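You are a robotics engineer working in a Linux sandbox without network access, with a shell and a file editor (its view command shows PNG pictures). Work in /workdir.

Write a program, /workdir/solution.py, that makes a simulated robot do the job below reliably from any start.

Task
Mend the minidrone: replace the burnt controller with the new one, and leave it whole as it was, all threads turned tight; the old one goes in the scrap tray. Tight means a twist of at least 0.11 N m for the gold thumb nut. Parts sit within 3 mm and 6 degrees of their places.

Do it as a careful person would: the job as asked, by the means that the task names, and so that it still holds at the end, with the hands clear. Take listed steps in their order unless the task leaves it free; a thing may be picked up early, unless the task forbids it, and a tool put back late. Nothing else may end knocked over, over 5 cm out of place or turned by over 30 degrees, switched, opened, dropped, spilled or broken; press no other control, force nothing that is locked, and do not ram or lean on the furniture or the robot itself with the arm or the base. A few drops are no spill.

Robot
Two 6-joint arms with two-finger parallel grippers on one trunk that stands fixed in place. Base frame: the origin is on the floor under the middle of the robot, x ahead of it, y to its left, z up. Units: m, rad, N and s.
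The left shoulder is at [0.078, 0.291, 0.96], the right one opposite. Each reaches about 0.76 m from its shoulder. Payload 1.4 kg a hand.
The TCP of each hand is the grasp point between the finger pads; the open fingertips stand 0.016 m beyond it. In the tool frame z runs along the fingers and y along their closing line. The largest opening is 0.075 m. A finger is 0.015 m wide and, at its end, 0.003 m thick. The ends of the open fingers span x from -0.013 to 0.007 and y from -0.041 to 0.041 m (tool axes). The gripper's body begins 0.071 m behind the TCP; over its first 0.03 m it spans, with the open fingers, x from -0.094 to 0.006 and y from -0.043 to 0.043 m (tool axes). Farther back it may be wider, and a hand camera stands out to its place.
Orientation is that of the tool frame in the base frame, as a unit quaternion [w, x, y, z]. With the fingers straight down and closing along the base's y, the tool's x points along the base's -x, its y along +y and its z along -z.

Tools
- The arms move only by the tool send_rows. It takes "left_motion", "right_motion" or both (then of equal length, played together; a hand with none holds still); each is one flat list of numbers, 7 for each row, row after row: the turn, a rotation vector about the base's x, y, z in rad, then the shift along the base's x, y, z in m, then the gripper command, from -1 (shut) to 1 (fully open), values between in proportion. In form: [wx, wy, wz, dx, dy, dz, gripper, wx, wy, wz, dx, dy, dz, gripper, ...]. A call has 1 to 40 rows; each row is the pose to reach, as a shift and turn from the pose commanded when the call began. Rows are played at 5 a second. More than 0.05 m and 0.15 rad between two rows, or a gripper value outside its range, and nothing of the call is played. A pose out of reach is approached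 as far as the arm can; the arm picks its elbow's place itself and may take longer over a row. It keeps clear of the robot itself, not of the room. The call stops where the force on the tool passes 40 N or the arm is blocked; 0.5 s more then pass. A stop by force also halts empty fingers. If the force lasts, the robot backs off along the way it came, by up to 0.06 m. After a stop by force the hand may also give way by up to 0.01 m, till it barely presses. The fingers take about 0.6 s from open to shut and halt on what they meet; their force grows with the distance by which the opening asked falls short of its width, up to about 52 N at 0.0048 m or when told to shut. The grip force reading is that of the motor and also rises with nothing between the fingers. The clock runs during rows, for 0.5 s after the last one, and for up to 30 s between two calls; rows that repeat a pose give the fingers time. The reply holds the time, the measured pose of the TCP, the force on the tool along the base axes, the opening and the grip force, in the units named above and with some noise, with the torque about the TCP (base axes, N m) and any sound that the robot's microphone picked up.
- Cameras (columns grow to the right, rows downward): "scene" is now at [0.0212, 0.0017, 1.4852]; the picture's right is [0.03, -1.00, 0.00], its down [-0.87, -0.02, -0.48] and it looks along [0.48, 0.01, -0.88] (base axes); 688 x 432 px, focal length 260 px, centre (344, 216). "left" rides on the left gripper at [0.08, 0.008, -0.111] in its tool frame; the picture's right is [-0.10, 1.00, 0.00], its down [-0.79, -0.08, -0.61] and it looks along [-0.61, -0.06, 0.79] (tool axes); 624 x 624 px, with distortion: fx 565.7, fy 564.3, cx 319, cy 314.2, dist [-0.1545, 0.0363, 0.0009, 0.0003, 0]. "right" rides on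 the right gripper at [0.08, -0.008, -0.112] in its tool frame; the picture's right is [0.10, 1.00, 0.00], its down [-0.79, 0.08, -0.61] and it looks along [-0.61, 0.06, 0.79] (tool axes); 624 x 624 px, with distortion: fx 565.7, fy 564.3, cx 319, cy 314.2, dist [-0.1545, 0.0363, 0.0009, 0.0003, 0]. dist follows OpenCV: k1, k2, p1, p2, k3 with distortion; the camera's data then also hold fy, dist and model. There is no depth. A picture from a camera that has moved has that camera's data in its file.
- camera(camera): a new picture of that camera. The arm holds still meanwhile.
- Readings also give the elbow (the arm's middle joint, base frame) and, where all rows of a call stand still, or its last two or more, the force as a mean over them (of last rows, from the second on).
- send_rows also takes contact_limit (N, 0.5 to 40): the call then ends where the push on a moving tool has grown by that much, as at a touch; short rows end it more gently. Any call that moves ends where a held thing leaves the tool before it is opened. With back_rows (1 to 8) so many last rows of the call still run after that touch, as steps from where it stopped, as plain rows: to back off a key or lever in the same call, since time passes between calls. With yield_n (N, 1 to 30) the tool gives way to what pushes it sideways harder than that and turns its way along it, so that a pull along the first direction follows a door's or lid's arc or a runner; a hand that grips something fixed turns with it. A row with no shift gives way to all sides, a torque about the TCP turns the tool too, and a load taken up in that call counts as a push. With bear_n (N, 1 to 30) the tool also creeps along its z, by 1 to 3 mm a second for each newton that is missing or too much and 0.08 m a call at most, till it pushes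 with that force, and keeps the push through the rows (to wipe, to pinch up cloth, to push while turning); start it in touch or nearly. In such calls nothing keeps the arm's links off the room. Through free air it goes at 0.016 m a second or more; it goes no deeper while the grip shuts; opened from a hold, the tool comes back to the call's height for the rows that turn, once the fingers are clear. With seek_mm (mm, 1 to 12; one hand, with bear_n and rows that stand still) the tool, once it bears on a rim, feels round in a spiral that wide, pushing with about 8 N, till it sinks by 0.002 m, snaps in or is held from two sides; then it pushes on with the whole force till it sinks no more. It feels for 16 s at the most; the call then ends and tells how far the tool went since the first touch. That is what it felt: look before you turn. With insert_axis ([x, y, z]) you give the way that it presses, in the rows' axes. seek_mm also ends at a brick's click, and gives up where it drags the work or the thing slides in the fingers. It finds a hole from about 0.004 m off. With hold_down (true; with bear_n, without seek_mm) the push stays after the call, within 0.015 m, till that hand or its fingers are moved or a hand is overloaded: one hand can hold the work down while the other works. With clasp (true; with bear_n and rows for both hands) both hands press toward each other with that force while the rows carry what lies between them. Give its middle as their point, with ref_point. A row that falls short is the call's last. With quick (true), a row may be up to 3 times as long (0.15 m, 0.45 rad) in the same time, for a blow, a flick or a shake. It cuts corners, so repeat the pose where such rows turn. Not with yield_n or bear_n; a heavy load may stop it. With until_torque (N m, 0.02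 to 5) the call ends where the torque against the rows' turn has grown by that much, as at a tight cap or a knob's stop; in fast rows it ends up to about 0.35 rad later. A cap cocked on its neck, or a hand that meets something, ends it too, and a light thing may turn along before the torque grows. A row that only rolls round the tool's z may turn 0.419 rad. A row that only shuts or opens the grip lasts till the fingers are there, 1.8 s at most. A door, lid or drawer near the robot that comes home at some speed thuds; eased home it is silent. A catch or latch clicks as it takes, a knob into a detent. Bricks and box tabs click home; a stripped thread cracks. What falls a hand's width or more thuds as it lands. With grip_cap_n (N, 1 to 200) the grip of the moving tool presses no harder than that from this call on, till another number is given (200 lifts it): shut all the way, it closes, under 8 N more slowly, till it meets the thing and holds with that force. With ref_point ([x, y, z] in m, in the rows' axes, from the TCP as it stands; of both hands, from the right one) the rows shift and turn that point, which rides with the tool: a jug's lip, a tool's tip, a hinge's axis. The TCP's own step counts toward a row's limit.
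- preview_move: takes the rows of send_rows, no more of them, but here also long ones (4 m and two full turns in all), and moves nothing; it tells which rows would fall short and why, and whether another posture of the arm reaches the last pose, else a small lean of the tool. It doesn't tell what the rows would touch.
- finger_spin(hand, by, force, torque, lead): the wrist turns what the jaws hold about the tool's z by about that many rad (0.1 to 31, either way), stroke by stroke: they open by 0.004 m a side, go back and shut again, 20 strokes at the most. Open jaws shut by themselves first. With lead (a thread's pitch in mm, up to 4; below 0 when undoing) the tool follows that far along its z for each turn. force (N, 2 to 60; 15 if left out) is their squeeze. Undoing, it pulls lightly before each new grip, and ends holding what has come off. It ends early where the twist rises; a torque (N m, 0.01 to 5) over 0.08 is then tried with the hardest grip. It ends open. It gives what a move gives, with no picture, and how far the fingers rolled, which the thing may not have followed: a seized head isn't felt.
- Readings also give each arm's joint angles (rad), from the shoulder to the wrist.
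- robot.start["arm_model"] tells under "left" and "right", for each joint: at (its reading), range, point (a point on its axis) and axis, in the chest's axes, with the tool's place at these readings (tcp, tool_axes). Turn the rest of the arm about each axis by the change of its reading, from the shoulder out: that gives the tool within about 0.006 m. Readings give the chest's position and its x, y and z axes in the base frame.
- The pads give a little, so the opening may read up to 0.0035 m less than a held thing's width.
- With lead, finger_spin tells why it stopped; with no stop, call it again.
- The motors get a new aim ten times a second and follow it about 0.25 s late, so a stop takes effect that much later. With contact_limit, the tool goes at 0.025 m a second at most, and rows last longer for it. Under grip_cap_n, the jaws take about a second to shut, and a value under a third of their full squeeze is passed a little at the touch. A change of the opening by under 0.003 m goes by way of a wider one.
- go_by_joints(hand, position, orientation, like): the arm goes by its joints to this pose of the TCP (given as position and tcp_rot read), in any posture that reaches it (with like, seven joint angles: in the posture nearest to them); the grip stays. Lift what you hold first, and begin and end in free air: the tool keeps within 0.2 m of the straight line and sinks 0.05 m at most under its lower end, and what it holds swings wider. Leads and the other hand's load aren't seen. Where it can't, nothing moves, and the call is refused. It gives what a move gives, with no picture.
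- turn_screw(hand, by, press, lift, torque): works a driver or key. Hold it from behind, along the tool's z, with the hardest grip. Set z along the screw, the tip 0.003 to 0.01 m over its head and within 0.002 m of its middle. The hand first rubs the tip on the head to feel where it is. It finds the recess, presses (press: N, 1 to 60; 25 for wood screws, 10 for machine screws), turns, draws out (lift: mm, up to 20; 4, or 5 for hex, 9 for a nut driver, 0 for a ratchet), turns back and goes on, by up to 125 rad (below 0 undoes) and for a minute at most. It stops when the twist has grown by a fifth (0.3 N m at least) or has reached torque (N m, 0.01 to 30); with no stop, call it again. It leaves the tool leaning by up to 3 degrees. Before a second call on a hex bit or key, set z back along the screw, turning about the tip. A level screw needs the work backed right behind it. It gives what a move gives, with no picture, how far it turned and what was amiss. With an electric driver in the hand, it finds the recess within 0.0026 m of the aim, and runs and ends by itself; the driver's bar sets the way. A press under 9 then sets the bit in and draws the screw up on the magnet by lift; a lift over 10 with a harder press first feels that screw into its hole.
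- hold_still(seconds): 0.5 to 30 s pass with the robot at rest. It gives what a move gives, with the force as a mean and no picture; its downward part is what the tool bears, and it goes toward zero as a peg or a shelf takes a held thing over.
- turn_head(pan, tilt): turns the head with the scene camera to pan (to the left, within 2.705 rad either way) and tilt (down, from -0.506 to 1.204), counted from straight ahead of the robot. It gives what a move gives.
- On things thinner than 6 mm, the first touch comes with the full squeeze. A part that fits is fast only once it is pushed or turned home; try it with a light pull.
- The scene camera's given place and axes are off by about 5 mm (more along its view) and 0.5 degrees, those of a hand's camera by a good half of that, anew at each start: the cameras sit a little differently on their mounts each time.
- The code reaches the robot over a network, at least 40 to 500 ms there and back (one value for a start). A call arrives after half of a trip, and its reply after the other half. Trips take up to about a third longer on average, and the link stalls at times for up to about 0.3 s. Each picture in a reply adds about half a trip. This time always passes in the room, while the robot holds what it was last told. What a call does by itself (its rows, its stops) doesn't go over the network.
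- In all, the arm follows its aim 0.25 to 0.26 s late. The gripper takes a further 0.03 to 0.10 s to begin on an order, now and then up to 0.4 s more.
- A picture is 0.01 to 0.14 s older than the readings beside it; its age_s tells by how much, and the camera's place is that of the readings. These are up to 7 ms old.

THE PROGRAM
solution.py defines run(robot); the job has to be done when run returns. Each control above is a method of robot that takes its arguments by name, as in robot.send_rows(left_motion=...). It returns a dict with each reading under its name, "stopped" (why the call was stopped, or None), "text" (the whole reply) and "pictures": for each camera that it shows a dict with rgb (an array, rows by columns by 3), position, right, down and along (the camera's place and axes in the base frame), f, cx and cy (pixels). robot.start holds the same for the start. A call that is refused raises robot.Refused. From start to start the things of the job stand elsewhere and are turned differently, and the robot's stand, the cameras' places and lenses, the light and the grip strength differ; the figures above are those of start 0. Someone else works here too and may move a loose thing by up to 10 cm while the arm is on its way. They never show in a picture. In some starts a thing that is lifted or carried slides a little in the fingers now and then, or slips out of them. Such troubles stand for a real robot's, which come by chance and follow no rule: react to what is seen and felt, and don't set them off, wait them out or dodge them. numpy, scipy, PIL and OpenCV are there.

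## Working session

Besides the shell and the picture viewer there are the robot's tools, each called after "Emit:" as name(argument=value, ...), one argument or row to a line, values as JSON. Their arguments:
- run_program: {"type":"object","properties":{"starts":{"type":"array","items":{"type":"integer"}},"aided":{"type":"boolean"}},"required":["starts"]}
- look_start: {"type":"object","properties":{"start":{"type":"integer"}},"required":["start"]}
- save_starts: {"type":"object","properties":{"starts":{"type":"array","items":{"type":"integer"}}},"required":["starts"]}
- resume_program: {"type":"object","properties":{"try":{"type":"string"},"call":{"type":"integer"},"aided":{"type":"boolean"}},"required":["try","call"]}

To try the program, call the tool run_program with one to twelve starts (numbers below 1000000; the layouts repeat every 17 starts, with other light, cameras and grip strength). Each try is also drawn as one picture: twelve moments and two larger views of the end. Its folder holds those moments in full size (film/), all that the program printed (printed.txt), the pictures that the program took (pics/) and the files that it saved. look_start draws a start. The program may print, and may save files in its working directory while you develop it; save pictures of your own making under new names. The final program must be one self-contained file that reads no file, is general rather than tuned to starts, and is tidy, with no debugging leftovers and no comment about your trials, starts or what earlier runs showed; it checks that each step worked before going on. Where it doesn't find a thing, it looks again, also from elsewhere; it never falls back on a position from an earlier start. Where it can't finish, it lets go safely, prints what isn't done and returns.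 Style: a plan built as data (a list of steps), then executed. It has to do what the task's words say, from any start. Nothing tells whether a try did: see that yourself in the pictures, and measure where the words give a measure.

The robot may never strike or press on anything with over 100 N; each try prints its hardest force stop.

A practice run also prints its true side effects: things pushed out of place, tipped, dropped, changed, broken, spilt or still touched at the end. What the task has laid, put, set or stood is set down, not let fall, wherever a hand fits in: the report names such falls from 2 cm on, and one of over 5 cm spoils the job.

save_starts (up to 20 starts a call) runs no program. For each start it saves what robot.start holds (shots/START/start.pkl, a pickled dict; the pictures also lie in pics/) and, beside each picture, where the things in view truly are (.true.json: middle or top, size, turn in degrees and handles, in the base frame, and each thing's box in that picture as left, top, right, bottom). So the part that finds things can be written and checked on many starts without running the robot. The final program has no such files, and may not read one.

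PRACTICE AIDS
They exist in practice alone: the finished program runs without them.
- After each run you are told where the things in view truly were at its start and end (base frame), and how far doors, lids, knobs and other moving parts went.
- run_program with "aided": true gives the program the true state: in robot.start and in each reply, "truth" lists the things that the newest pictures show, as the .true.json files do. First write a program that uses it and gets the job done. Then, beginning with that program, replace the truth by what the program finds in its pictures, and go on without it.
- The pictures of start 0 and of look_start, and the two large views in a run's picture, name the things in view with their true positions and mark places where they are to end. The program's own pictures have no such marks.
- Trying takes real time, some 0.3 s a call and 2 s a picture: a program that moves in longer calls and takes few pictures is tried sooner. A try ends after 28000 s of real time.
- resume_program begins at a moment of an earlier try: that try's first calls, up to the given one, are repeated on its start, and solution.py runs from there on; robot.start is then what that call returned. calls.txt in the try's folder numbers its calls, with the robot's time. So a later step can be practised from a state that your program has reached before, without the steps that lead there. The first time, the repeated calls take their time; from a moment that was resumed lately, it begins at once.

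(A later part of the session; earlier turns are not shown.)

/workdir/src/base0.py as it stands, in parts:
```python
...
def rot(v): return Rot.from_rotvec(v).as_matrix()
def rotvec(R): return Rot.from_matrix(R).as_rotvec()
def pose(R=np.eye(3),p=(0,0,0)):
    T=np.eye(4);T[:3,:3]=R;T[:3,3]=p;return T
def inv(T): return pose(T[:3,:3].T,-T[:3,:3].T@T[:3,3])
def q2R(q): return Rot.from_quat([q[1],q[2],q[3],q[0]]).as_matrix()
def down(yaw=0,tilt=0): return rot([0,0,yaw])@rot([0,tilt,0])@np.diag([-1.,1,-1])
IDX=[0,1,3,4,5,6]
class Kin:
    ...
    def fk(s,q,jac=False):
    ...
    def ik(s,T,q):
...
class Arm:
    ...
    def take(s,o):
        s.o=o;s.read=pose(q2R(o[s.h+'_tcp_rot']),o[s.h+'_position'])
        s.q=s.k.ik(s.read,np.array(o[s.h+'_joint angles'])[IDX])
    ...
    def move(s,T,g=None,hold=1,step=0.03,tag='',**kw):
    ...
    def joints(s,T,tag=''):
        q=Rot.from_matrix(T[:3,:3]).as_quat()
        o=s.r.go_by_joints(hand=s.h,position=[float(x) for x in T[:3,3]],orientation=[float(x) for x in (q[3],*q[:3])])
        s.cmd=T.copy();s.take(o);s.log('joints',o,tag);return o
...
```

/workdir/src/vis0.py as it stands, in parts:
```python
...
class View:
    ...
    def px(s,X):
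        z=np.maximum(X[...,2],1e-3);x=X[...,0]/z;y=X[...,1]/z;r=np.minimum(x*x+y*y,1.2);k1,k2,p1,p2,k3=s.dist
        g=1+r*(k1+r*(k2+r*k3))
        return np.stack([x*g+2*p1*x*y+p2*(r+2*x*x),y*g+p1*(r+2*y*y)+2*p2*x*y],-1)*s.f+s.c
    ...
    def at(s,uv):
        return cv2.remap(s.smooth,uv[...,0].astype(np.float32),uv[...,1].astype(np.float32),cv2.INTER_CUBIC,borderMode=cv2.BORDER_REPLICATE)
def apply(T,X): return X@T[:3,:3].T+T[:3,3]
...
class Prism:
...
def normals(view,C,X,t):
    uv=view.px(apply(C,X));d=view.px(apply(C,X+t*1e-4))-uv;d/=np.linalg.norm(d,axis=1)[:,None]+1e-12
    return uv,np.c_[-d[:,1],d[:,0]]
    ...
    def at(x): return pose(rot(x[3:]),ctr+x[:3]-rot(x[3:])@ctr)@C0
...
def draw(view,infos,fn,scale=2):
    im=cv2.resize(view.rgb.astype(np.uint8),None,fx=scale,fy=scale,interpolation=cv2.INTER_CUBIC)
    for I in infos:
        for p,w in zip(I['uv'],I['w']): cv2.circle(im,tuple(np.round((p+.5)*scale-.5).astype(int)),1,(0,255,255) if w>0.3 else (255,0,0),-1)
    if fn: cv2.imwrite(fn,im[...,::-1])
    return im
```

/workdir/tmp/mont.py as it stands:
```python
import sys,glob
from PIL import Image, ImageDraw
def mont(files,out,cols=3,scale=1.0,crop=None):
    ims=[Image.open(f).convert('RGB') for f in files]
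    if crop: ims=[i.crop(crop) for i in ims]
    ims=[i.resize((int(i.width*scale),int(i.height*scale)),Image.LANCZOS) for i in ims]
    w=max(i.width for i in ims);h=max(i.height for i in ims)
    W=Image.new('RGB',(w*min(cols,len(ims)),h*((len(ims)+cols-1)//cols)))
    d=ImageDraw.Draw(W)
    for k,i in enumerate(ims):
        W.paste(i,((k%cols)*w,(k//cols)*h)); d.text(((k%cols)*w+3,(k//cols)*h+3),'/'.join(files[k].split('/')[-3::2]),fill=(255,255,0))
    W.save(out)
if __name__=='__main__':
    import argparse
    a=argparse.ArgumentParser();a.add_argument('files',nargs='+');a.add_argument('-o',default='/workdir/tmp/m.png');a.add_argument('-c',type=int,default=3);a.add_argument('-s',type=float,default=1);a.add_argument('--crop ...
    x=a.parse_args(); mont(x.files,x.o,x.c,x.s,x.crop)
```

```bash
cd /workdir; cat src/base0.py > solution.py; cat >> solution.py <<'EOF'
def fuse(k,o,h):
    qr=np.array(o[h+'_joint angles'])[IDX];F,J=k.fk(qr,True)
    e=np.r_[np.array(o[h+'_position'])-F[:3,3],rotvec(q2R(o[h+'_tcp_rot'])@F[:3,:3].T)]
    W=1/np.array([.07e-3]*3+[.6e-3]*3)
    return qr+np.linalg.lstsq(np.r_[J*W[:,None],np.eye(6)/.5e-3],np.r_[e*W,np.zeros(6)],rcond=None)[0]
def play(A,us,**kw):
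    rows=[]
    for u in us:
        T=A.k.fk(u);rows+=list(rotvec(T[:3,:3]@A.cmd[:3,:3].T))+list(T[:3,3]-A.cmd[:3,3])+[A.g]
    o=A.r.send_rows(**{A.h+'_motion':[float(x) for x in rows]},**kw);A.cmd=T;A.take(o);return fuse(A.k,o,A.h)
def run(robot):
    T={t['name']:t for t in robot.start['truth'] if 'centre' in t}
    c=np.array(T['minidrone frame']['centre'])
    L=Arm(robot,'left');R=Arm(robot,'right')
    L.move(pose(down(),[0.3,0.35,1.0]))
    R.move(pose(down(np.pi/2,-0.35),[c[0],c[1]-0.16,0.92]))
    P=pose(down(np.pi/2,-0.35),[c[0]+0.05,c[1]-0.12,0.85])
    R.move(P)
    o=R.joints(P,'sync')
    q0=R.k.ik(P,R.q);w=np.array([7.5,28,15,16,16,15])*1e-3;s=np.array([1,1,1,-1,1,1]);J=R.k.fk(q0,True)[1]
    rng=np.random.default_rng(0);q=fuse(R.k,o,'right')
    def ramp(back,n,hold=1):
        def f(t,q):
            a=t-s*(w+back);b=t+s*w
            return [a]*hold+[t+s*(w-back*(1-k/n)) for k in range(1,n+1)]
        return f
    def osc(amps,rep=1): return lambda t,q:[t+s*w*a for a in amps for _ in range(rep)]
    pats={'ramp10/1':ramp(.010,1,2),'ramp20/1':ramp(.02,1,2),'ramp20/2':ramp(.02,2,2),'ramp20/4':ramp(.02,4,2),'ramp40/3':ramp(.04,3,2),
      'osc1':osc([-3,3,-2.6,2.2,-1.9,1.6,-1.3,1,0]),'osc2':osc([-2,1.7,-1.45,1.25,-1.1,0],2),
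      'direct':lambda t,q:[t+w*np.sign(t-q)],'direct2':lambda t,q:[t+w*np.sign(t-q)]*2+[t]}
    for name,f in pats.items():
        E=[]
        for i in range(12):
            t=q0+rng.uniform(-.004,.004,6);q=play(R,f(t,q));E.append(q-t)
        E=np.array(E)[1:]*1000
        print('%-9s'%name,'mean',E.mean(0).round(1),'sd',E.std(0).round(1),'tcp sd',(E@J[:3].T).std(0).round(2))
EOF
```

```text
(no output)
```

Emit:
run_program(
  starts=[1,7],
  aided=true,
)

```text
start 1: the program crashed; ended at 80 s after 53 calls; force stops 0; side effects: none; picture: runs/006_start1/film.png
truly, at the start (base frame, m): new controller middle [0.407, -0.203, 0.784], turned -63.0 degrees; purple flight board middle [0.384, -0.04, 0.82], turned -90.0 degrees; canopy plate middle [0.384, -0.04, 0.842], turned -90.0 degrees; gold thumb nut middle [0.384, 0.002, 0.844], turned -90.0 degrees; gold thumb nut middle [0.384, -0.082, 0.844], turned -90.0 degrees; burnt controller middle [0.384, -0.036, 0.811], turned -90.0 degrees; scrap tray top [0.371, 0.132, 0.784], turned 90.0 degrees; scrap tray middle [0.371, 0.132, 0.794], turned -90.0 degrees; minidrone frame middle [0.384, -0.04, 0.815], turned -90.0 degrees; orange left-turning propeller middle [0.576, -0.2, 0.783], turned -171.0 degrees; orange right-turning propeller middle [0.561, -0.342, 0.783], turned -134.0 degrees
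truly, at the end (base frame, m): new controller middle [0.407, -0.203, 0.784], turned -63.0 degrees; purple flight board middle [0.384, -0.04, 0.82], turned -90.0 degrees; canopy plate middle [0.384, -0.04, 0.842], turned -90.0 degrees; gold thumb nut middle [0.384, 0.002, 0.844], turned -90.0 degrees; gold thumb nut middle [0.384, -0.082, 0.844], turned -90.0 degrees; burnt controller middle [0.384, -0.036, 0.811], turned -90.0 degrees; scrap tray top [0.371, 0.132, 0.784], turned 90.0 degrees; minidrone frame middle [0.384, -0.04, 0.815], turned -90.0 degrees; orange right-turning propeller middle [0.561, -0.342, 0.783], turned -134.0 degrees; green left-turning propeller middle [0.665, -0.291, 0.783], turned 152.0 degrees; scrap tray middle [0.371, 0.132, 0.794], turned -90.0 degrees; white parts tray middle [0.726, -0.076, 0.797], turned 92.0 degrees; red screwdriver middle [0.701, 0.014, 0.792], turned 175.0 degrees; arm switch middle [0.775, -0.279, 0.854], turned to -16.0 degrees (shut -16.0, open 16.0); drone transmitter middle [0.794, -0.22, 0.799], turned 93.0 degrees; green right-turning propeller middle [0.747, -0.387, 0.783], turned 115.0 degrees
truly, parts that move: arm switch turns from -16 (shut) to 16 (open) degrees: -16 at the start, -16 to -16 on the way, -16 at the end
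ramp10/1  mean [-0.3  3.1  3.9 -1.2 -0.8 -1.3] sd [1.2 2.7 3.7 2.4 1.4 1.6] tcp sd [0.94 0.52 0.48]
ramp20/1  mean [ 0.6  0.7  2.1  3.4 -2.9 -3.1] sd [1.9 2.6 4.6 2.9 1.8 0.9] tcp sd [0.89 0.72 0.82]
ramp20/2  mean [ 0.9  5.3  2.7  2.5 -1.6 -1.2] sd [1.5 3.1 4.4 2.6 2.2 2.1] tcp sd [0.65 0.49 0.31]
ramp20/4  mean [-0.2  3.3  3.2  2.2 -2.  -0.5] sd [0.7 1.3 2.6 2.6 2.  1.3] tcp sd [0.26 0.16 0.43]
Traceback (most recent call last):
  File "solution.py", line 94, in run
    t=q0+rng.uniform(-.004,.004,6);q=play(R,f(t,q));E.append(q-t)
                                     ~~~~^^^^^^^^^^
  File "solution.py", line 70, in play
    o=A.r.send_rows(**{A.h+'_motion':[float(x) for x in rows]},**kw);A.cmd=T;A.take(o);return fuse(A.k,o,A.h)
Refused: row 1 steps farther than a row can; nothing moved

start 7: the program crashed; ended at 89 s after 53 calls; force stops 0; side effects: none; picture: runs/006_start7/film.png
truly, at the start (base frame, m): new controller middle [0.391, -0.143, 0.784], turned 51.0 degrees; purple flight board middle [0.384, 0.01, 0.82], turned -90.0 degrees; canopy plate middle [0.384, 0.01, 0.842], turned -90.0 degrees; gold thumb nut middle [0.384, 0.052, 0.844], turned -90.0 degrees; gold thumb nut middle [0.384, -0.032, 0.844], turned -90.0 degrees; burnt controller middle [0.384, 0.014, 0.811], turned -90.0 degrees; scrap tray top [0.371, 0.182, 0.784], turned 90.0 degrees; minidrone frame middle [0.384, 0.01, 0.815], turned -90.0 degrees; scrap tray middle [0.371, 0.182, 0.794], turned -90.0 degrees; orange left-turning propeller middle [0.576, -0.15, 0.783], turned -171.0 degrees; orange right-turning propeller middle [0.561, -0.292, 0.783], turned -134.0 degrees
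truly, at the end (base frame, m): new controller middle [0.391, -0.143, 0.784], turned 51.0 degrees; purple flight board middle [0.384, 0.01, 0.82], turned -90.0 degrees; canopy plate middle [0.384, 0.01, 0.842], turned -90.0 degrees; gold thumb nut middle [0.384, 0.052, 0.844], turned -90.0 degrees; gold thumb nut middle [0.384, -0.032, 0.844], turned -90.0 degrees; burnt controller middle [0.384, 0.014, 0.811], turned -90.0 degrees; scrap tray top [0.371, 0.182, 0.784], turned 90.0 degrees; minidrone frame middle [0.384, 0.01, 0.815], turned -90.0 degrees; orange right-turning propeller middle [0.561, -0.292, 0.783], turned -134.0 degrees; scrap tray middle [0.371, 0.182, 0.794], turned -90.0 degrees; white parts tray middle [0.726, -0.026, 0.797], turned 92.0 degrees; transmitter model wheel middle [0.778, -0.172, 0.847], turned to -0.0 degrees (shut 0.0, open 360.0); red screwdriver middle [0.701, 0.063, 0.792], turned 175.0 degrees; drone transmitter middle [0.794, -0.171, 0.799], turned 93.0 degrees; roll stick middle [0.807, -0.128, 0.835], turned to -0.0 degrees (shut 0.0, open 22.0); rubber battery pad middle [0.83, -0.006, 0.781], turned 90.0 degrees
truly, parts that move: roll stick turns from 0 (shut) to 22 (open) degrees: -0 at the start, -0 to -0 on the way, -0 at the end; transmitter model wheel turns from 0 (shut) to 360 (open) degrees: -0 at the start, -0 to -0 on the way, -0 at the end
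ramp10/1  mean [-0.8  5.6 -1.9  2.8 -1.3 -0.8] sd [1.2 7.2 8.2 5.1 1.8 1.4] tcp sd [1.59 0.78 1.92]
ramp20/1  mean [-0.4 -2.2  5.5  3.7 -2.3 -5.2] sd [2.8 6.3 3.2 3.  2.2 2.7] tcp sd [0.82 1.07 2.27]
ramp20/2  mean [ 0.7  4.4  2.6  4.7 -2.3 -1.8] sd [2.1 5.8 6.4 2.9 2.  2. ] tcp sd [1.34 0.69 1.27]
ramp20/4  mean [-1.2  4.6 -0.8  5.9 -3.  -2.8] sd [1.8 2.9 4.2 2.9 1.9 1.4] tcp sd [0.56 0.51 0.41]
Traceback (most recent call last):
  File "solution.py", line 94, in run
    t=q0+rng.uniform(-.004,.004,6);q=play(R,f(t,q));E.append(q-t)
                                     ~~~~^^^^^^^^^^
  File "solution.py", line 70, in play
    o=A.r.send_rows(**{A.h+'_motion':[float(x) for x in rows]},**kw);A.cmd=T;A.take(o);return fuse(A.k,o,A.h)
Refused: row 1 steps farther than a row can; nothing moved
```

```bash
cd /workdir; python3 - <<'EOF'
s=open('solution.py').read()
i=s.index("    pats={");j=s.index("    for name,f in pats")
s=s[:i]+'''    def r2(back,n,hold=1):
        def f(t,q):
            a=t-s*(w+back)
            return [t-s*back/2,a]+[a]*hold+[t+s*(w-back*(1-k/n)) for k in range(0,n+1)]
        return f
    pats={'20/4':r2(.02,4),'20/8':r2(.02,8),'12/5':r2(.012,5),'30/8':r2(.03,8),'30/5':r2(.03,5),
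      'osc1':osc([0,-1.5,1.5,-1.5,1.4,-1.3,1.2,-1.1,1,0]),'osc2':osc([0,-1.5,1.4,-1.3,1.2,-1.1,0],2),
      'direct':lambda t,q:[t,t+w*np.sign(t-q)]}
'''+s[j:]
open('solution.py','w').write(s)
EOF
```

```text
(no output)
```

Emit:
run_program(
  starts=[1,7,10],
  aided=true,
)

```text
start 1: the program ran to its end; ended at 257 s after 100 calls; force stops 0; side effects: none; picture: runs/007_start1/film.png
truly, at the start (base frame, m): new controller middle [0.407, -0.203, 0.784], turned -63.0 degrees; purple flight board middle [0.384, -0.04, 0.82], turned -90.0 degrees; canopy plate middle [0.384, -0.04, 0.842], turned -90.0 degrees; gold thumb nut middle [0.384, 0.002, 0.844], turned -90.0 degrees; gold thumb nut middle [0.384, -0.082, 0.844], turned -90.0 degrees; burnt controller middle [0.384, -0.036, 0.811], turned -90.0 degrees; scrap tray top [0.371, 0.132, 0.784], turned 90.0 degrees; scrap tray middle [0.371, 0.132, 0.794], turned -90.0 degrees; minidrone frame middle [0.384, -0.04, 0.815], turned -90.0 degrees; orange left-turning propeller middle [0.576, -0.2, 0.783], turned -171.0 degrees; orange right-turning propeller middle [0.561, -0.342, 0.783], turned -134.0 degrees
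truly, at the end (base frame, m): new controller middle [0.407, -0.203, 0.784], turned -63.0 degrees; purple flight board middle [0.384, -0.04, 0.82], turned -90.0 degrees; canopy plate middle [0.384, -0.04, 0.842], turned -90.0 degrees; gold thumb nut middle [0.384, 0.002, 0.844], turned -90.0 degrees; gold thumb nut middle [0.384, -0.082, 0.844], turned -90.0 degrees; burnt controller middle [0.384, -0.036, 0.811], turned -90.0 degrees; scrap tray top [0.371, 0.132, 0.784], turned 90.0 degrees; minidrone frame middle [0.384, -0.04, 0.815], turned -90.0 degrees; orange right-turning propeller middle [0.561, -0.342, 0.783], turned -134.0 degrees; green left-turning propeller middle [0.665, -0.291, 0.783], turned 152.0 degrees; scrap tray middle [0.371, 0.132, 0.794], turned -90.0 degrees; white parts tray middle [0.726, -0.076, 0.797], turned 92.0 degrees; red screwdriver middle [0.701, 0.014, 0.792], turned 175.0 degrees; arm switch middle [0.775, -0.279, 0.854], turned to -16.0 degrees (shut -16.0, open 16.0); drone transmitter middle [0.794, -0.22, 0.799], turned 93.0 degrees; green right-turning propeller middle [0.747, -0.387, 0.783], turned 115.0 degrees
truly, parts that move: arm switch turns from -16 (shut) to 16 (open) degrees: -16 at the start, -16 to -16 on the way, -16 at the end
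20/4      mean [-0.1  3.5  3.1  1.7 -1.  -0.9] sd [1.  2.7 5.1 2.9 1.5 1.5] tcp sd [0.94 0.31 0.54]
20/8      mean [-0.4  1.6  7.4 -1.8 -0.4 -0.3] sd [1.7 1.8 2.4 2.3 2.5 2.2] tcp sd [0.5  0.36 0.79]
12/5      mean [ 0.8  4.7  4.2 -0.5  0.9 -1.9] sd [1.6 2.1 3.3 2.7 2.1 2.1] tcp sd [0.91 0.48 0.71]
30/8      mean [0.8 2.6 4.4 1.5 0.3 0.4] sd [1.3 2.4 2.3 2.6 1.9 1.4] tcp sd [0.33 0.32 0.9 ]
30/5      mean [-0.4  3.6  3.9  2.9 -1.1 -1.1] sd [0.8 3.2 4.3 3.1 1.9 1. ] tcp sd [0.42 0.31 0.6 ]
osc1      mean [-0.7  3.1  2.9  3.4 -1.2 -2.6] sd [1.5 2.5 2.5 3.1 2.1 1.7] tcp sd [0.91 0.54 0.95]
osc2      mean [-0.2  6.2  1.1  1.1 -0.6 -1.2] sd [1.8 2.6 3.  1.9 0.9 2.1] tcp sd [0.6  0.88 0.67]
direct    mean [-0.   3.8  0.6  1.   0.8  1.1] sd [3.  2.9 4.3 3.6 1.3 2.1] tcp sd [1.39 1.16 1.22]

start 7: the program ran to its end; ended at 271 s after 100 calls; force stops 0; side effects: none; picture: runs/007_start7/film.png
truly, at the start (base frame, m): new controller middle [0.391, -0.143, 0.784], turned 51.0 degrees; purple flight board middle [0.384, 0.01, 0.82], turned -90.0 degrees; canopy plate middle [0.384, 0.01, 0.842], turned -90.0 degrees; gold thumb nut middle [0.384, 0.052, 0.844], turned -90.0 degrees; gold thumb nut middle [0.384, -0.032, 0.844], turned -90.0 degrees; burnt controller middle [0.384, 0.014, 0.811], turned -90.0 degrees; scrap tray top [0.371, 0.182, 0.784], turned 90.0 degrees; minidrone frame middle [0.384, 0.01, 0.815], turned -90.0 degrees; scrap tray middle [0.371, 0.182, 0.794], turned -90.0 degrees; orange left-turning propeller middle [0.576, -0.15, 0.783], turned -171.0 degrees; orange right-turning propeller middle [0.561, -0.292, 0.783], turned -134.0 degrees
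truly, at the end (base frame, m): new controller middle [0.391, -0.143, 0.784], turned 51.0 degrees; purple flight board middle [0.384, 0.01, 0.82], turned -90.0 degrees; canopy plate middle [0.384, 0.01, 0.842], turned -90.0 degrees; gold thumb nut middle [0.384, 0.052, 0.844], turned -90.0 degrees; gold thumb nut middle [0.384, -0.032, 0.844], turned -90.0 degrees; burnt controller middle [0.384, 0.014, 0.811], turned -90.0 degrees; scrap tray top [0.371, 0.182, 0.784], turned 90.0 degrees; minidrone frame middle [0.384, 0.01, 0.815], turned -90.0 degrees; orange right-turning propeller middle [0.561, -0.292, 0.783], turned -134.0 degrees; scrap tray middle [0.371, 0.182, 0.794], turned -90.0 degrees; white parts tray middle [0.726, -0.026, 0.797], turned 92.0 degrees; transmitter model wheel middle [0.778, -0.172, 0.847], turned to -0.0 degrees (shut 0.0, open 360.0); red screwdriver middle [0.701, 0.063, 0.792], turned 175.0 degrees; drone transmitter middle [0.794, -0.171, 0.799], turned 93.0 degrees; roll stick middle [0.807, -0.128, 0.835], turned to -0.0 degrees (shut 0.0, open 22.0); rubber battery pad middle [0.83, -0.006, 0.781], turned 90.0 degrees
truly, parts that move: roll stick turns from 0 (shut) to 22 (open) degrees: -0 at the start, -0 to -0 on the way, -0 at the end; transmitter model wheel turns from 0 (shut) to 360 (open) degrees: -0 at the start, -0 to -0 on the way, -0 at the end
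20/4      mean [-1.4  4.7  0.5  5.5 -2.3 -2.9] sd [1.4 2.  2.3 1.9 1.9 1.9] tcp sd [0.37 0.48 0.67]
20/8      mean [-0.7  2.8  1.6  4.5 -0.3 -2.8] sd [1.4 2.5 4.8 2.7 1.6 2.3] tcp sd [0.72 0.55 0.73]
12/5      mean [-1.2  3.2  3.3  2.6 -0.9 -2. ] sd [1.1 2.9 3.2 1.8 1.9 1.8] tcp sd [0.57 0.42 0.96]
30/8      mean [-0.7  2.5  0.2  6.2 -1.7 -4.5] sd [1.6 2.4 4.3 2.5 1.7 2.4] tcp sd [0.64 0.56 0.49]
30/5      mean [-0.2  4.8  0.1  7.4 -2.3 -5. ] sd [1.8 3.  4.4 2.9 1.3 1.5] tcp sd [0.67 0.69 0.65]
osc1      mean [-0.8  1.5  4.3  6.5 -3.4 -3.5] sd [2.5 2.3 3.2 2.1 2.4 1.6] tcp sd [1.04 0.93 1.19]
osc2      mean [ 0.2  2.7  4.8  3.  -0.   1.2] sd [1.6 3.8 4.5 2.8 0.8 2.3] tcp sd [0.95 0.85 0.9 ]
direct    mean [0.7 3.  0.1 4.8 1.1 0.8] sd [3.3 2.  3.9 2.1 1.3 1.4] tcp sd [1.59 1.13 1.01]

start 10: the program ran to its end; ended at 264 s after 100 calls; force stops 0; side effects: none; picture: runs/007_start10/film.png
truly, at the start (base frame, m): new controller middle [0.451, -0.248, 0.784], turned 17.0 degrees; purple flight board middle [0.434, -0.04, 0.82], turned -90.0 degrees; canopy plate middle [0.434, -0.04, 0.842], turned -90.0 degrees; gold thumb nut middle [0.434, 0.002, 0.844], turned -90.0 degrees; gold thumb nut middle [0.434, -0.082, 0.844], turned -90.0 degrees; burnt controller middle [0.434, -0.036, 0.811], turned -90.0 degrees; scrap tray top [0.421, 0.132, 0.784], turned 90.0 degrees; scrap tray middle [0.421, 0.132, 0.794], turned -90.0 degrees; minidrone frame middle [0.434, -0.04, 0.815], turned -90.0 degrees; orange left-turning propeller middle [0.626, -0.2, 0.783], turned -171.0 degrees; orange right-turning propeller middle [0.611, -0.342, 0.783], turned -134.0 degrees
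truly, at the end (base frame, m): new controller middle [0.451, -0.248, 0.784], turned 17.0 degrees; purple flight board middle [0.434, -0.04, 0.82], turned -90.0 degrees; canopy plate middle [0.434, -0.04, 0.842], turned -90.0 degrees; gold thumb nut middle [0.434, 0.002, 0.844], turned -90.0 degrees; gold thumb nut middle [0.434, -0.082, 0.844], turned -90.0 degrees; burnt controller middle [0.434, -0.036, 0.811], turned -90.0 degrees; scrap tray top [0.421, 0.132, 0.784], turned 90.0 degrees; minidrone frame middle [0.434, -0.04, 0.815], turned -90.0 degrees; orange right-turning propeller middle [0.611, -0.342, 0.783], turned -134.0 degrees; scrap tray middle [0.421, 0.132, 0.794], turned -90.0 degrees; white parts tray middle [0.776, -0.076, 0.797], turned 92.0 degrees; red screwdriver middle [0.751, 0.014, 0.792], turned 175.0 degrees; drone transmitter middle [0.844, -0.22, 0.799], turned 93.0 degrees; rubber battery pad middle [0.88, -0.056, 0.781], turned 90.0 degrees; steel tweezers middle [0.822, 0.079, 0.782], turned 96.0 degrees; 250 mm cable tie middle [0.91, -0.03, 0.783], turned 6.0 degrees
20/4      mean [-1.5 -0.7  2.3  3.5 -3.2  2.8] sd [1.4 1.7 3.  2.4 1.9 2. ] tcp sd [0.73 0.52 0.34]
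20/8      mean [-1.2 -0.5  5.6  1.1 -1.9  4.3] sd [1.7 2.  3.3 2.8 1.8 2.6] tcp sd [0.56 0.53 0.95]
12/5      mean [-1.   2.7  3.7  0.8 -1.7  3.5] sd [1.3 3.  5.  2.6 1.4 2.4] tcp sd [0.94 0.53 1.08]
30/8      mean [-1.2 -0.5  5.5  2.  -2.4  5. ] sd [1.4 2.3 4.  3.2 2.1 2.4] tcp sd [0.66 0.45 1.18]
30/5      mean [-1.4  0.1  4.1  3.7 -2.6  3.4] sd [1.2 2.8 3.7 2.8 1.7 2.3] tcp sd [0.44 0.49 0.59]
osc1      mean [ 0.2  0.3  6.2 -0.5 -4.9  0.2] sd [1.8 2.3 7.1 3.2 2.1 1.7] tcp sd [2.51 0.77 1.96]
osc2      mean [0.8 1.7 4.6 1.1 0.8 1.4] sd [ 1.5  3.1 10.   2.3  1.   3.6] tcp sd [2.54 0.89 2.12]
direct    mean [2.2 2.8 1.9 0.9 2.5 3. ] sd [3.2 1.5 3.9 2.1 1.2 4.1] tcp sd [1.16 1.54 1.12]
```

```bash
cd /workdir; cat > tmp/fing.py <<'EOF'
import sys; exec(open('src/base0.py').read()); exec(open('src/vis0.py').read())
ims=[]
for s,h,sy in [(1,'right',1),(8,'left',1),(13,'left',-1),(4,'right',-1)]:
    st=pickle.load(open(f'shots/{s}/start.pkl','rb'));k=Kin(st,h);v=View(st['pictures'][h]);TC=inv(k.T0)@v.T
    print(TC[:3].round(4).tolist())
    x,z=np.meshgrid(np.arange(-0.06,0.02,1e-4),np.arange(-0.06,0.025,1e-4))
    uv=v.px(apply(inv(TC),np.stack([x,0*x+0.0375*sy,z],-1)))
    im=np.clip(255*(v.at(uv)/255).clip(0)**0.6,0,255).astype(np.uint8).copy()
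    for a in range(0,800,100): cv2.line(im,(a,0),(a,850),(255,255,0) if a==600 else (0,120,255),1)
    for a in range(0,850,100): cv2.line(im,(0,a),(800,a),(255,255,0) if a==600 else (0,120,255),1)
    ims.append(im)
cv2.imwrite('tmp/a.png',np.vstack([np.hstack(ims[:2]),np.hstack(ims[2:])])[...,::-1])
EOF
python3 tmp/fing.py; python3 tmp/mont.py shots/13/pics/000_left.png shots/8/pics/000_left.png --crop 100 180 540 400 -s 4 -c 1 -o tmp/b.png
```

```text
[[0.0984, -0.7866, -0.6095, 0.08], [0.9952, 0.0778, 0.0601, -0.008], [0.0001, -0.6125, 0.7905, -0.1107]]
[[-0.0962, -0.788, -0.6082, 0.0814], [0.9954, -0.0762, -0.0587, 0.0076], [-0.0001, -0.611, 0.7916, -0.1115]]
[[-0.0974, -0.787, -0.6092, 0.0804], [0.9952, -0.0765, -0.0603, 0.0092], [0.0009, -0.6122, 0.7907, -0.1116]]
[[0.0957, -0.7881, -0.6081, 0.0798], [0.9954, 0.0754, 0.0589, -0.0075], [-0.0006, -0.6109, 0.7917, -0.111]]
```

View /workdir/tmp/a.png

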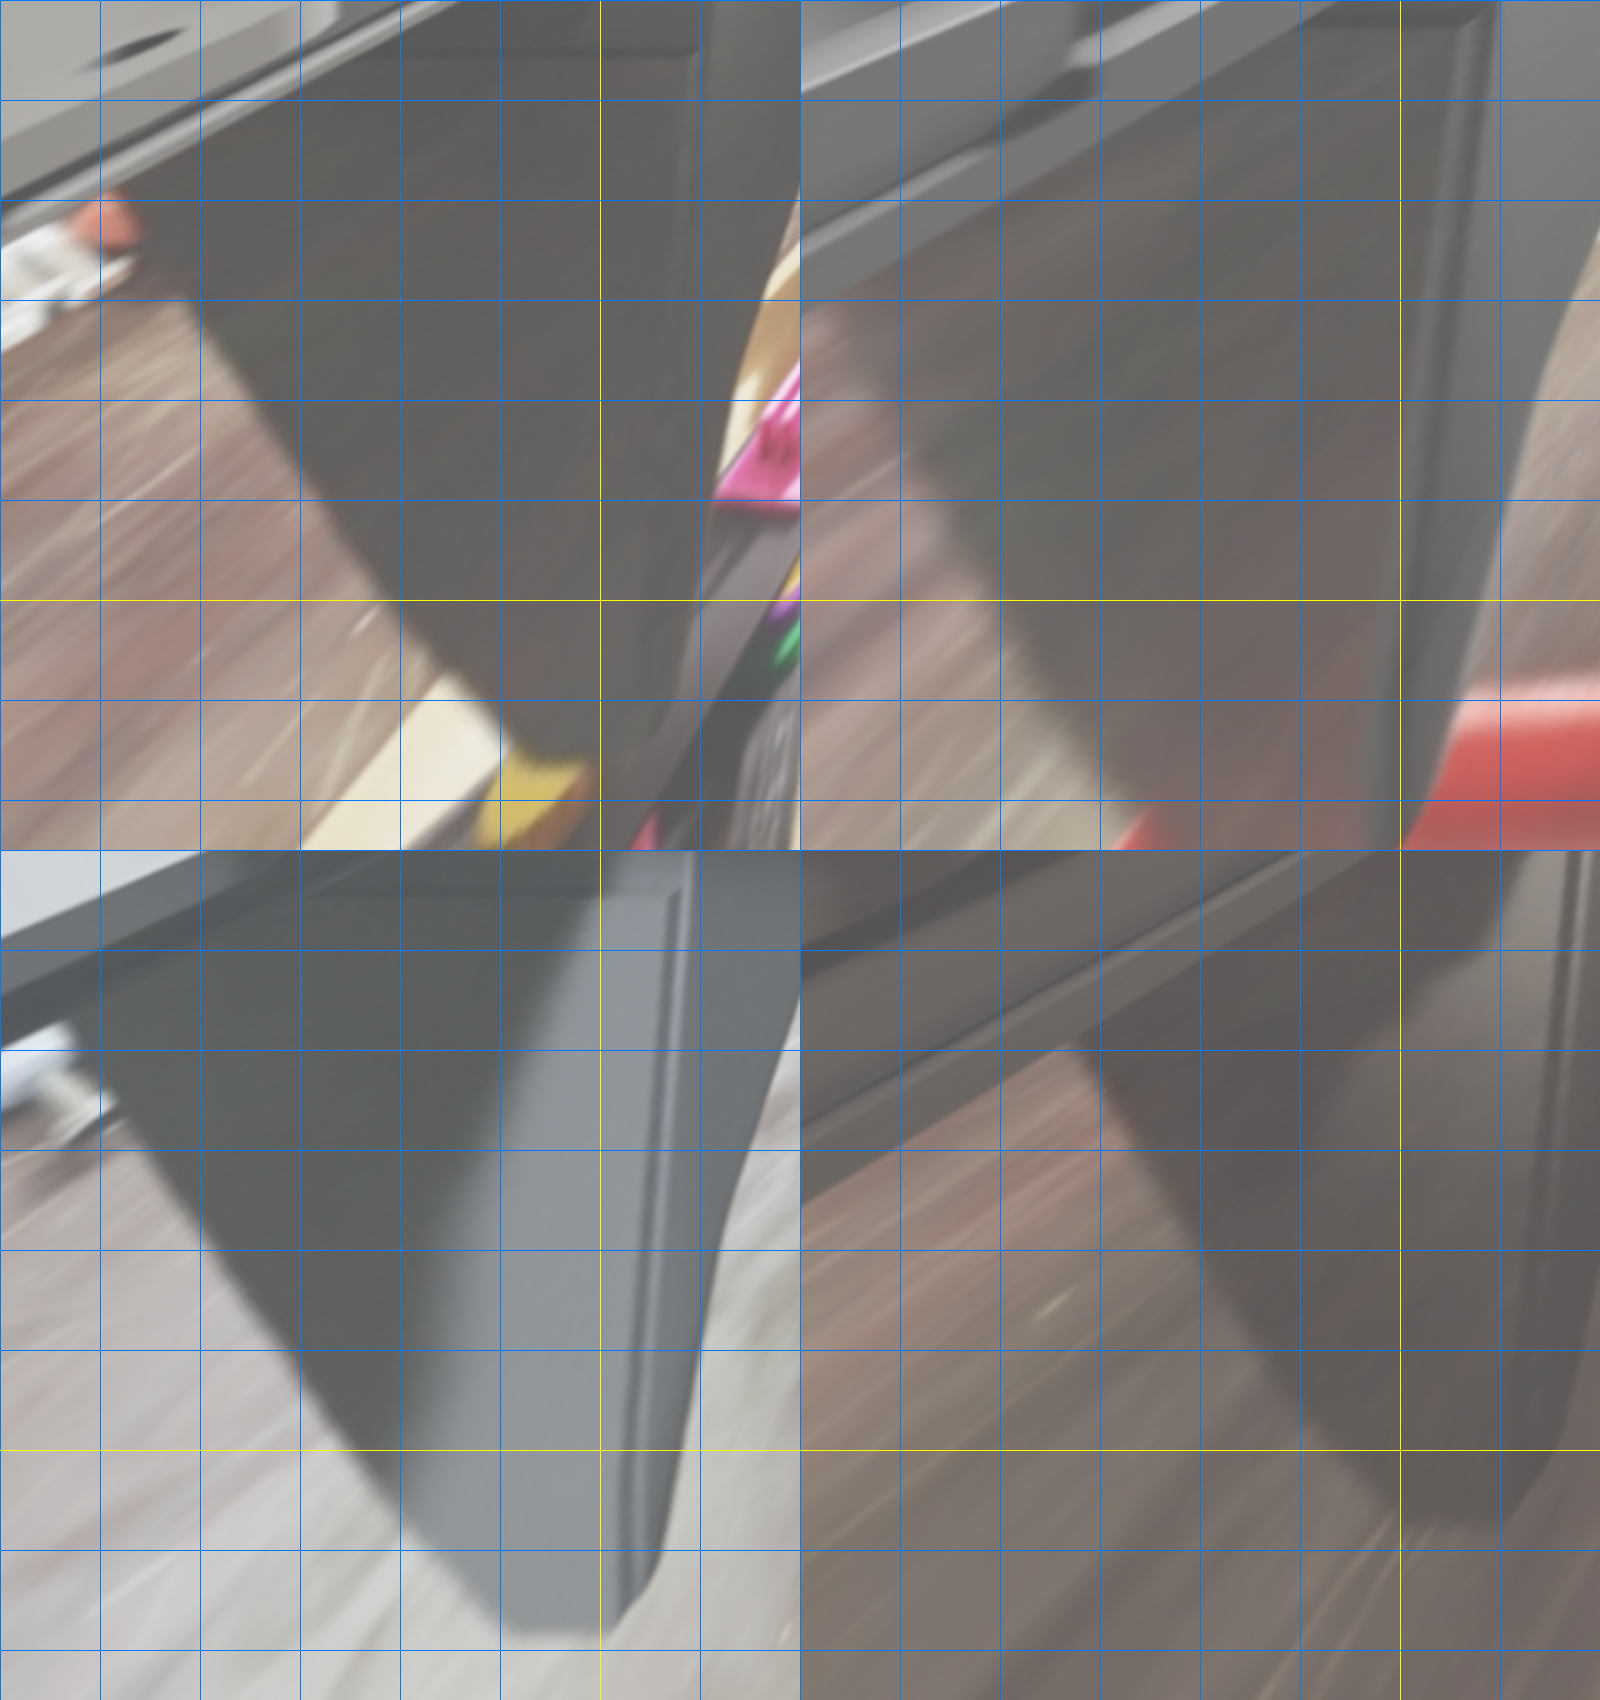

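View /workdir/tmp/b.png

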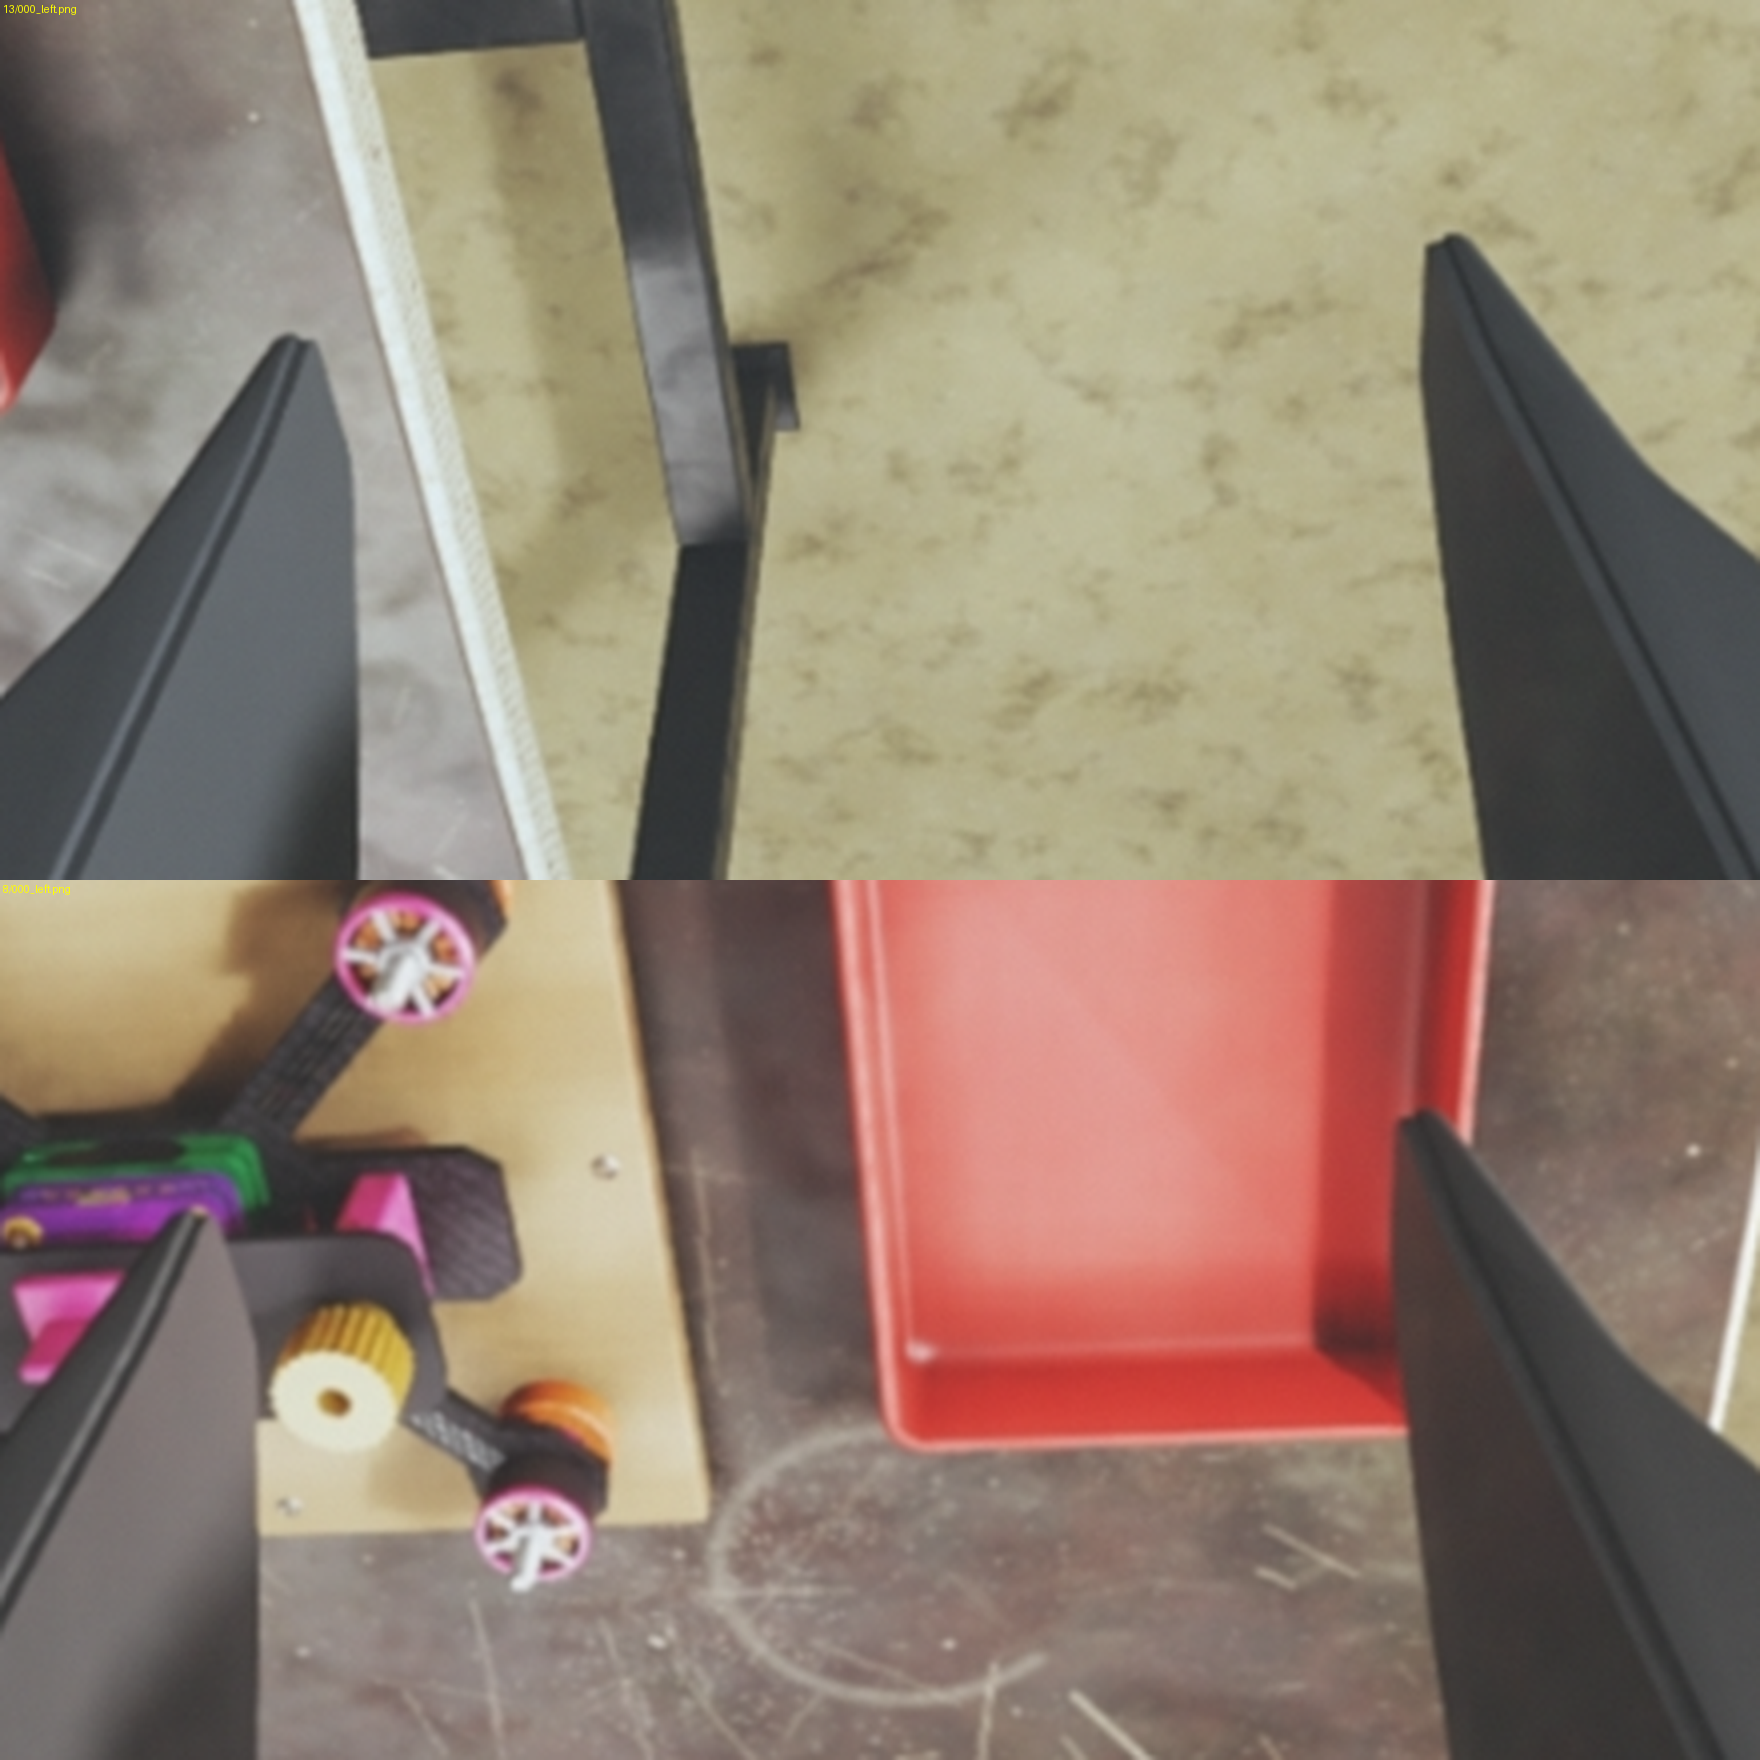

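```bash
cd /workdir; cat > tmp/fing2.py <<'EOF'
import sys; exec(open('src/base0.py').read()); exec(open('src/vis0.py').read())
from scipy.optimize import least_squares
from scipy.sparse import lil_matrix
V0=np.array([[-0.047,0,-0.035],[-0.020,0,0.003],[-0.008,0,0.016],[0.002,0,0.016],[0.003,0.003,0.016],[0.0055,0.0075,-0.003],[0.007,0.011,-0.014],[0.010,0.030,-0.045]])
SEG=[(0,1,20),(1,2,8),(2,3,5),(4,5,10),(5,6,6),(6,7,14)]
def outline(V,gap):
    X=[];t=[]
    for sy in (1,-1):
        P=(V+[0,gap/2,0])*[1,sy,1]
        for a,b,n in SEG:
            f=(np.arange(n)+.5)/n;X.append(P[a]+f[:,None]*(P[b]-P[a]));t.append(np.tile((P[b]-P[a])/np.linalg.norm(P[b]-P[a])*sy,(n,1)))
    return np.concatenate(X),np.concatenate(t)
def srch(v,uv,n,reach):
    s=np.arange(-reach-1,reach+1.01,0.5);c=v.at(uv[:,None]+s[None,:,None]*n[:,None])
    gr=np.linalg.norm(c[:,:-2]-c[:,2:],axis=2);s=s[1:-1]
    k=np.clip((gr*np.exp(-.5*(s/reach)**2)).argmax(1),1,len(s)-2);i=np.arange(len(k))
    for _ in range(2): k=np.clip(k+(gr[i,k+1]>gr[i,k])-(gr[i,k-1]>gr[i,k]),1,len(s)-2)
    a,b,c=gr[i,k-1],gr[i,k],gr[i,k+1];good=(b>=a)&(b>=c)
    return s[k]+0.25*(a-c)/np.minimum(a-2*b+c,-1e-6)*good,b*good
D=[]
for s in range(17):
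    st=pickle.load(open(f'shots/{s}/start.pkl','rb'))
    for h in('left','right'):
        v=View(st['pictures'][h]);D.append((s,h,v,inv(Kin(st,h).T0)@v.T))
def C(i,x): return inv(D[i][3]@pose(rot(x[3:]),x[:3]))
X6=np.zeros((len(D),6));V=V0.copy()
free=np.array([[1,0,0],[1,0,1],[1,0,0],[1,0,0],[0,1,0],[0,1,1],[0,1,1],[0,1,0]],bool)
sg=np.repeat([.003,.005],3)
for reach in (22,16,12,8,6,4,3,2,2):
    X,t=outline(V,0.075);T=[]
    for i,d in enumerate(D):
        uv,n=normals(d[2],C(i,X6[i]),X,t);off,stg=srch(d[2],uv,n,reach);ok=(uv>5).all(1)&(uv<618).all(1)
        T.append((uv+off[:,None]*n,n,np.clip((stg-3)/10,0,1)*ok))
    def res(z):
        W=V0.copy();W[free]+=z[:free.sum()];x=z[free.sum():].reshape(-1,6);X,_=outline(W,0.075);r=[]
        for i,d in enumerate(D):
            e=((d[2].px(apply(C(i,x[i]),X))-T[i][0])*T[i][1]).sum(1);e=np.sign(e)*np.sqrt(np.log1p((e/(reach/4))**2))*(reach/4)/max(.5,reach/8)
            r+=[e*T[i][2],x[i]/sg]
        return np.concatenate(r+[z[:free.sum()]/0.005])
    nf=free.sum();m=len(X)+6;S=lil_matrix((m*len(D)+nf,nf+6*len(D)));S[:,:nf]=1
    for i in range(len(D)): S[m*i:m*i+m,nf+6*i:nf+6*i+6]=1
    z=least_squares(res,np.r_[(V-V0)[free],X6.ravel()],jac_sparsity=S,x_scale=1e-3,max_nfev=12).x
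    V=V0.copy();V[free]+=z[:nf];X6=z[nf:].reshape(-1,6)
print(V.round(5).tolist());print((X6*1000).mean(0),(X6*1000).std(0))
ims=[]
for i in (0,3,9,17,25,26):
    X,t=outline(V,0.075);v=D[i][2];uv,n=normals(v,C(i,X6[i]),X,t);e=((uv-T[i][0])*n).sum(1)
    ims.append(draw(v,[dict(uv=uv,w=(abs(e)<.6)*1.)],None,1)[200:560])
cv2.imwrite('tmp/a.png',np.vstack([np.hstack(ims[:3]),np.hstack(ims[3:])])[...,::-1])
R=[]
for i,d in enumerate(D):
    uv,n=normals(d[2],C(i,X6[i]),X,t);e=((uv-T[i][0])*n).sum(1);e[T[i][2]<.9]=np.nan;R.append(e)
print(np.nanmedian(R,0).round(1))
EOF
time python3 tmp/fing2.py
```

```text
[[-0.04386, 0.0, -0.035], [-0.0205, 0.0, 0.00215], [-0.00807, 0.0, 0.016], [-0.00171, 0.0, 0.016], [0.003, 0.00253, 0.016], [0.0055, 0.00403, -0.00384], [0.007, 0.00506, -0.01655], [0.01, 0.01353, -0.045]]
[ 0.0773  2.2548  1.2864 -0.9111 -1.661   0.6999] [1.3546 1.1498 3.3751 3.4706 8.2238 4.7358]
[-0.  -0.1 -0.1 -0.1 -0.1 -0.1 -0.  -0.  -0.1 -0.  -0.  -0.   0.   0.   0.  -0.   0.   0.1 -0.  -0.  -0.  -0.  -0.  -0.  -0.1 -0.  -0.1 -0.1 -0.1 -0.2 -0.2  0.1 -0.5 -0.4 -0.1 -0.1 -0.1 -0.3 -0.2
 -0.2 -0.1 -0.1 -0.2 -0.1 -0.2 -0.2 -0.2 -0.2  0.  -0.  -0.1 -0.1 -0.  -0.1 -0.  -0.   0.   0.1 -0.   0.1  0.1  0.2  0.1  0.1 -0.   0.   0.  -0.  -0.   0.1  0.1  0.  -0.   0.   0.1  0.   0.   0.1
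  0.1  0.1  0.1  0.1  0.1  0.1  0.1  0.1  0.1  0.1  0.1  0.1  0.1  0.1  0.2  0.2 -1.   2.2 -0.1  0.3  0.2  0.3  0.2  0.2  0.2  0.3  0.1  0.1  0.2  0.1  0.1  0.   0.   0.3  0.2  0.1  0.   0.1  0.
  0.  -0.   0.  -0.  -0.  -0.  -0.1 -0.2 -0.1]
real	0m8.571s
user	0m8.217s
sys	0m0.457s
```

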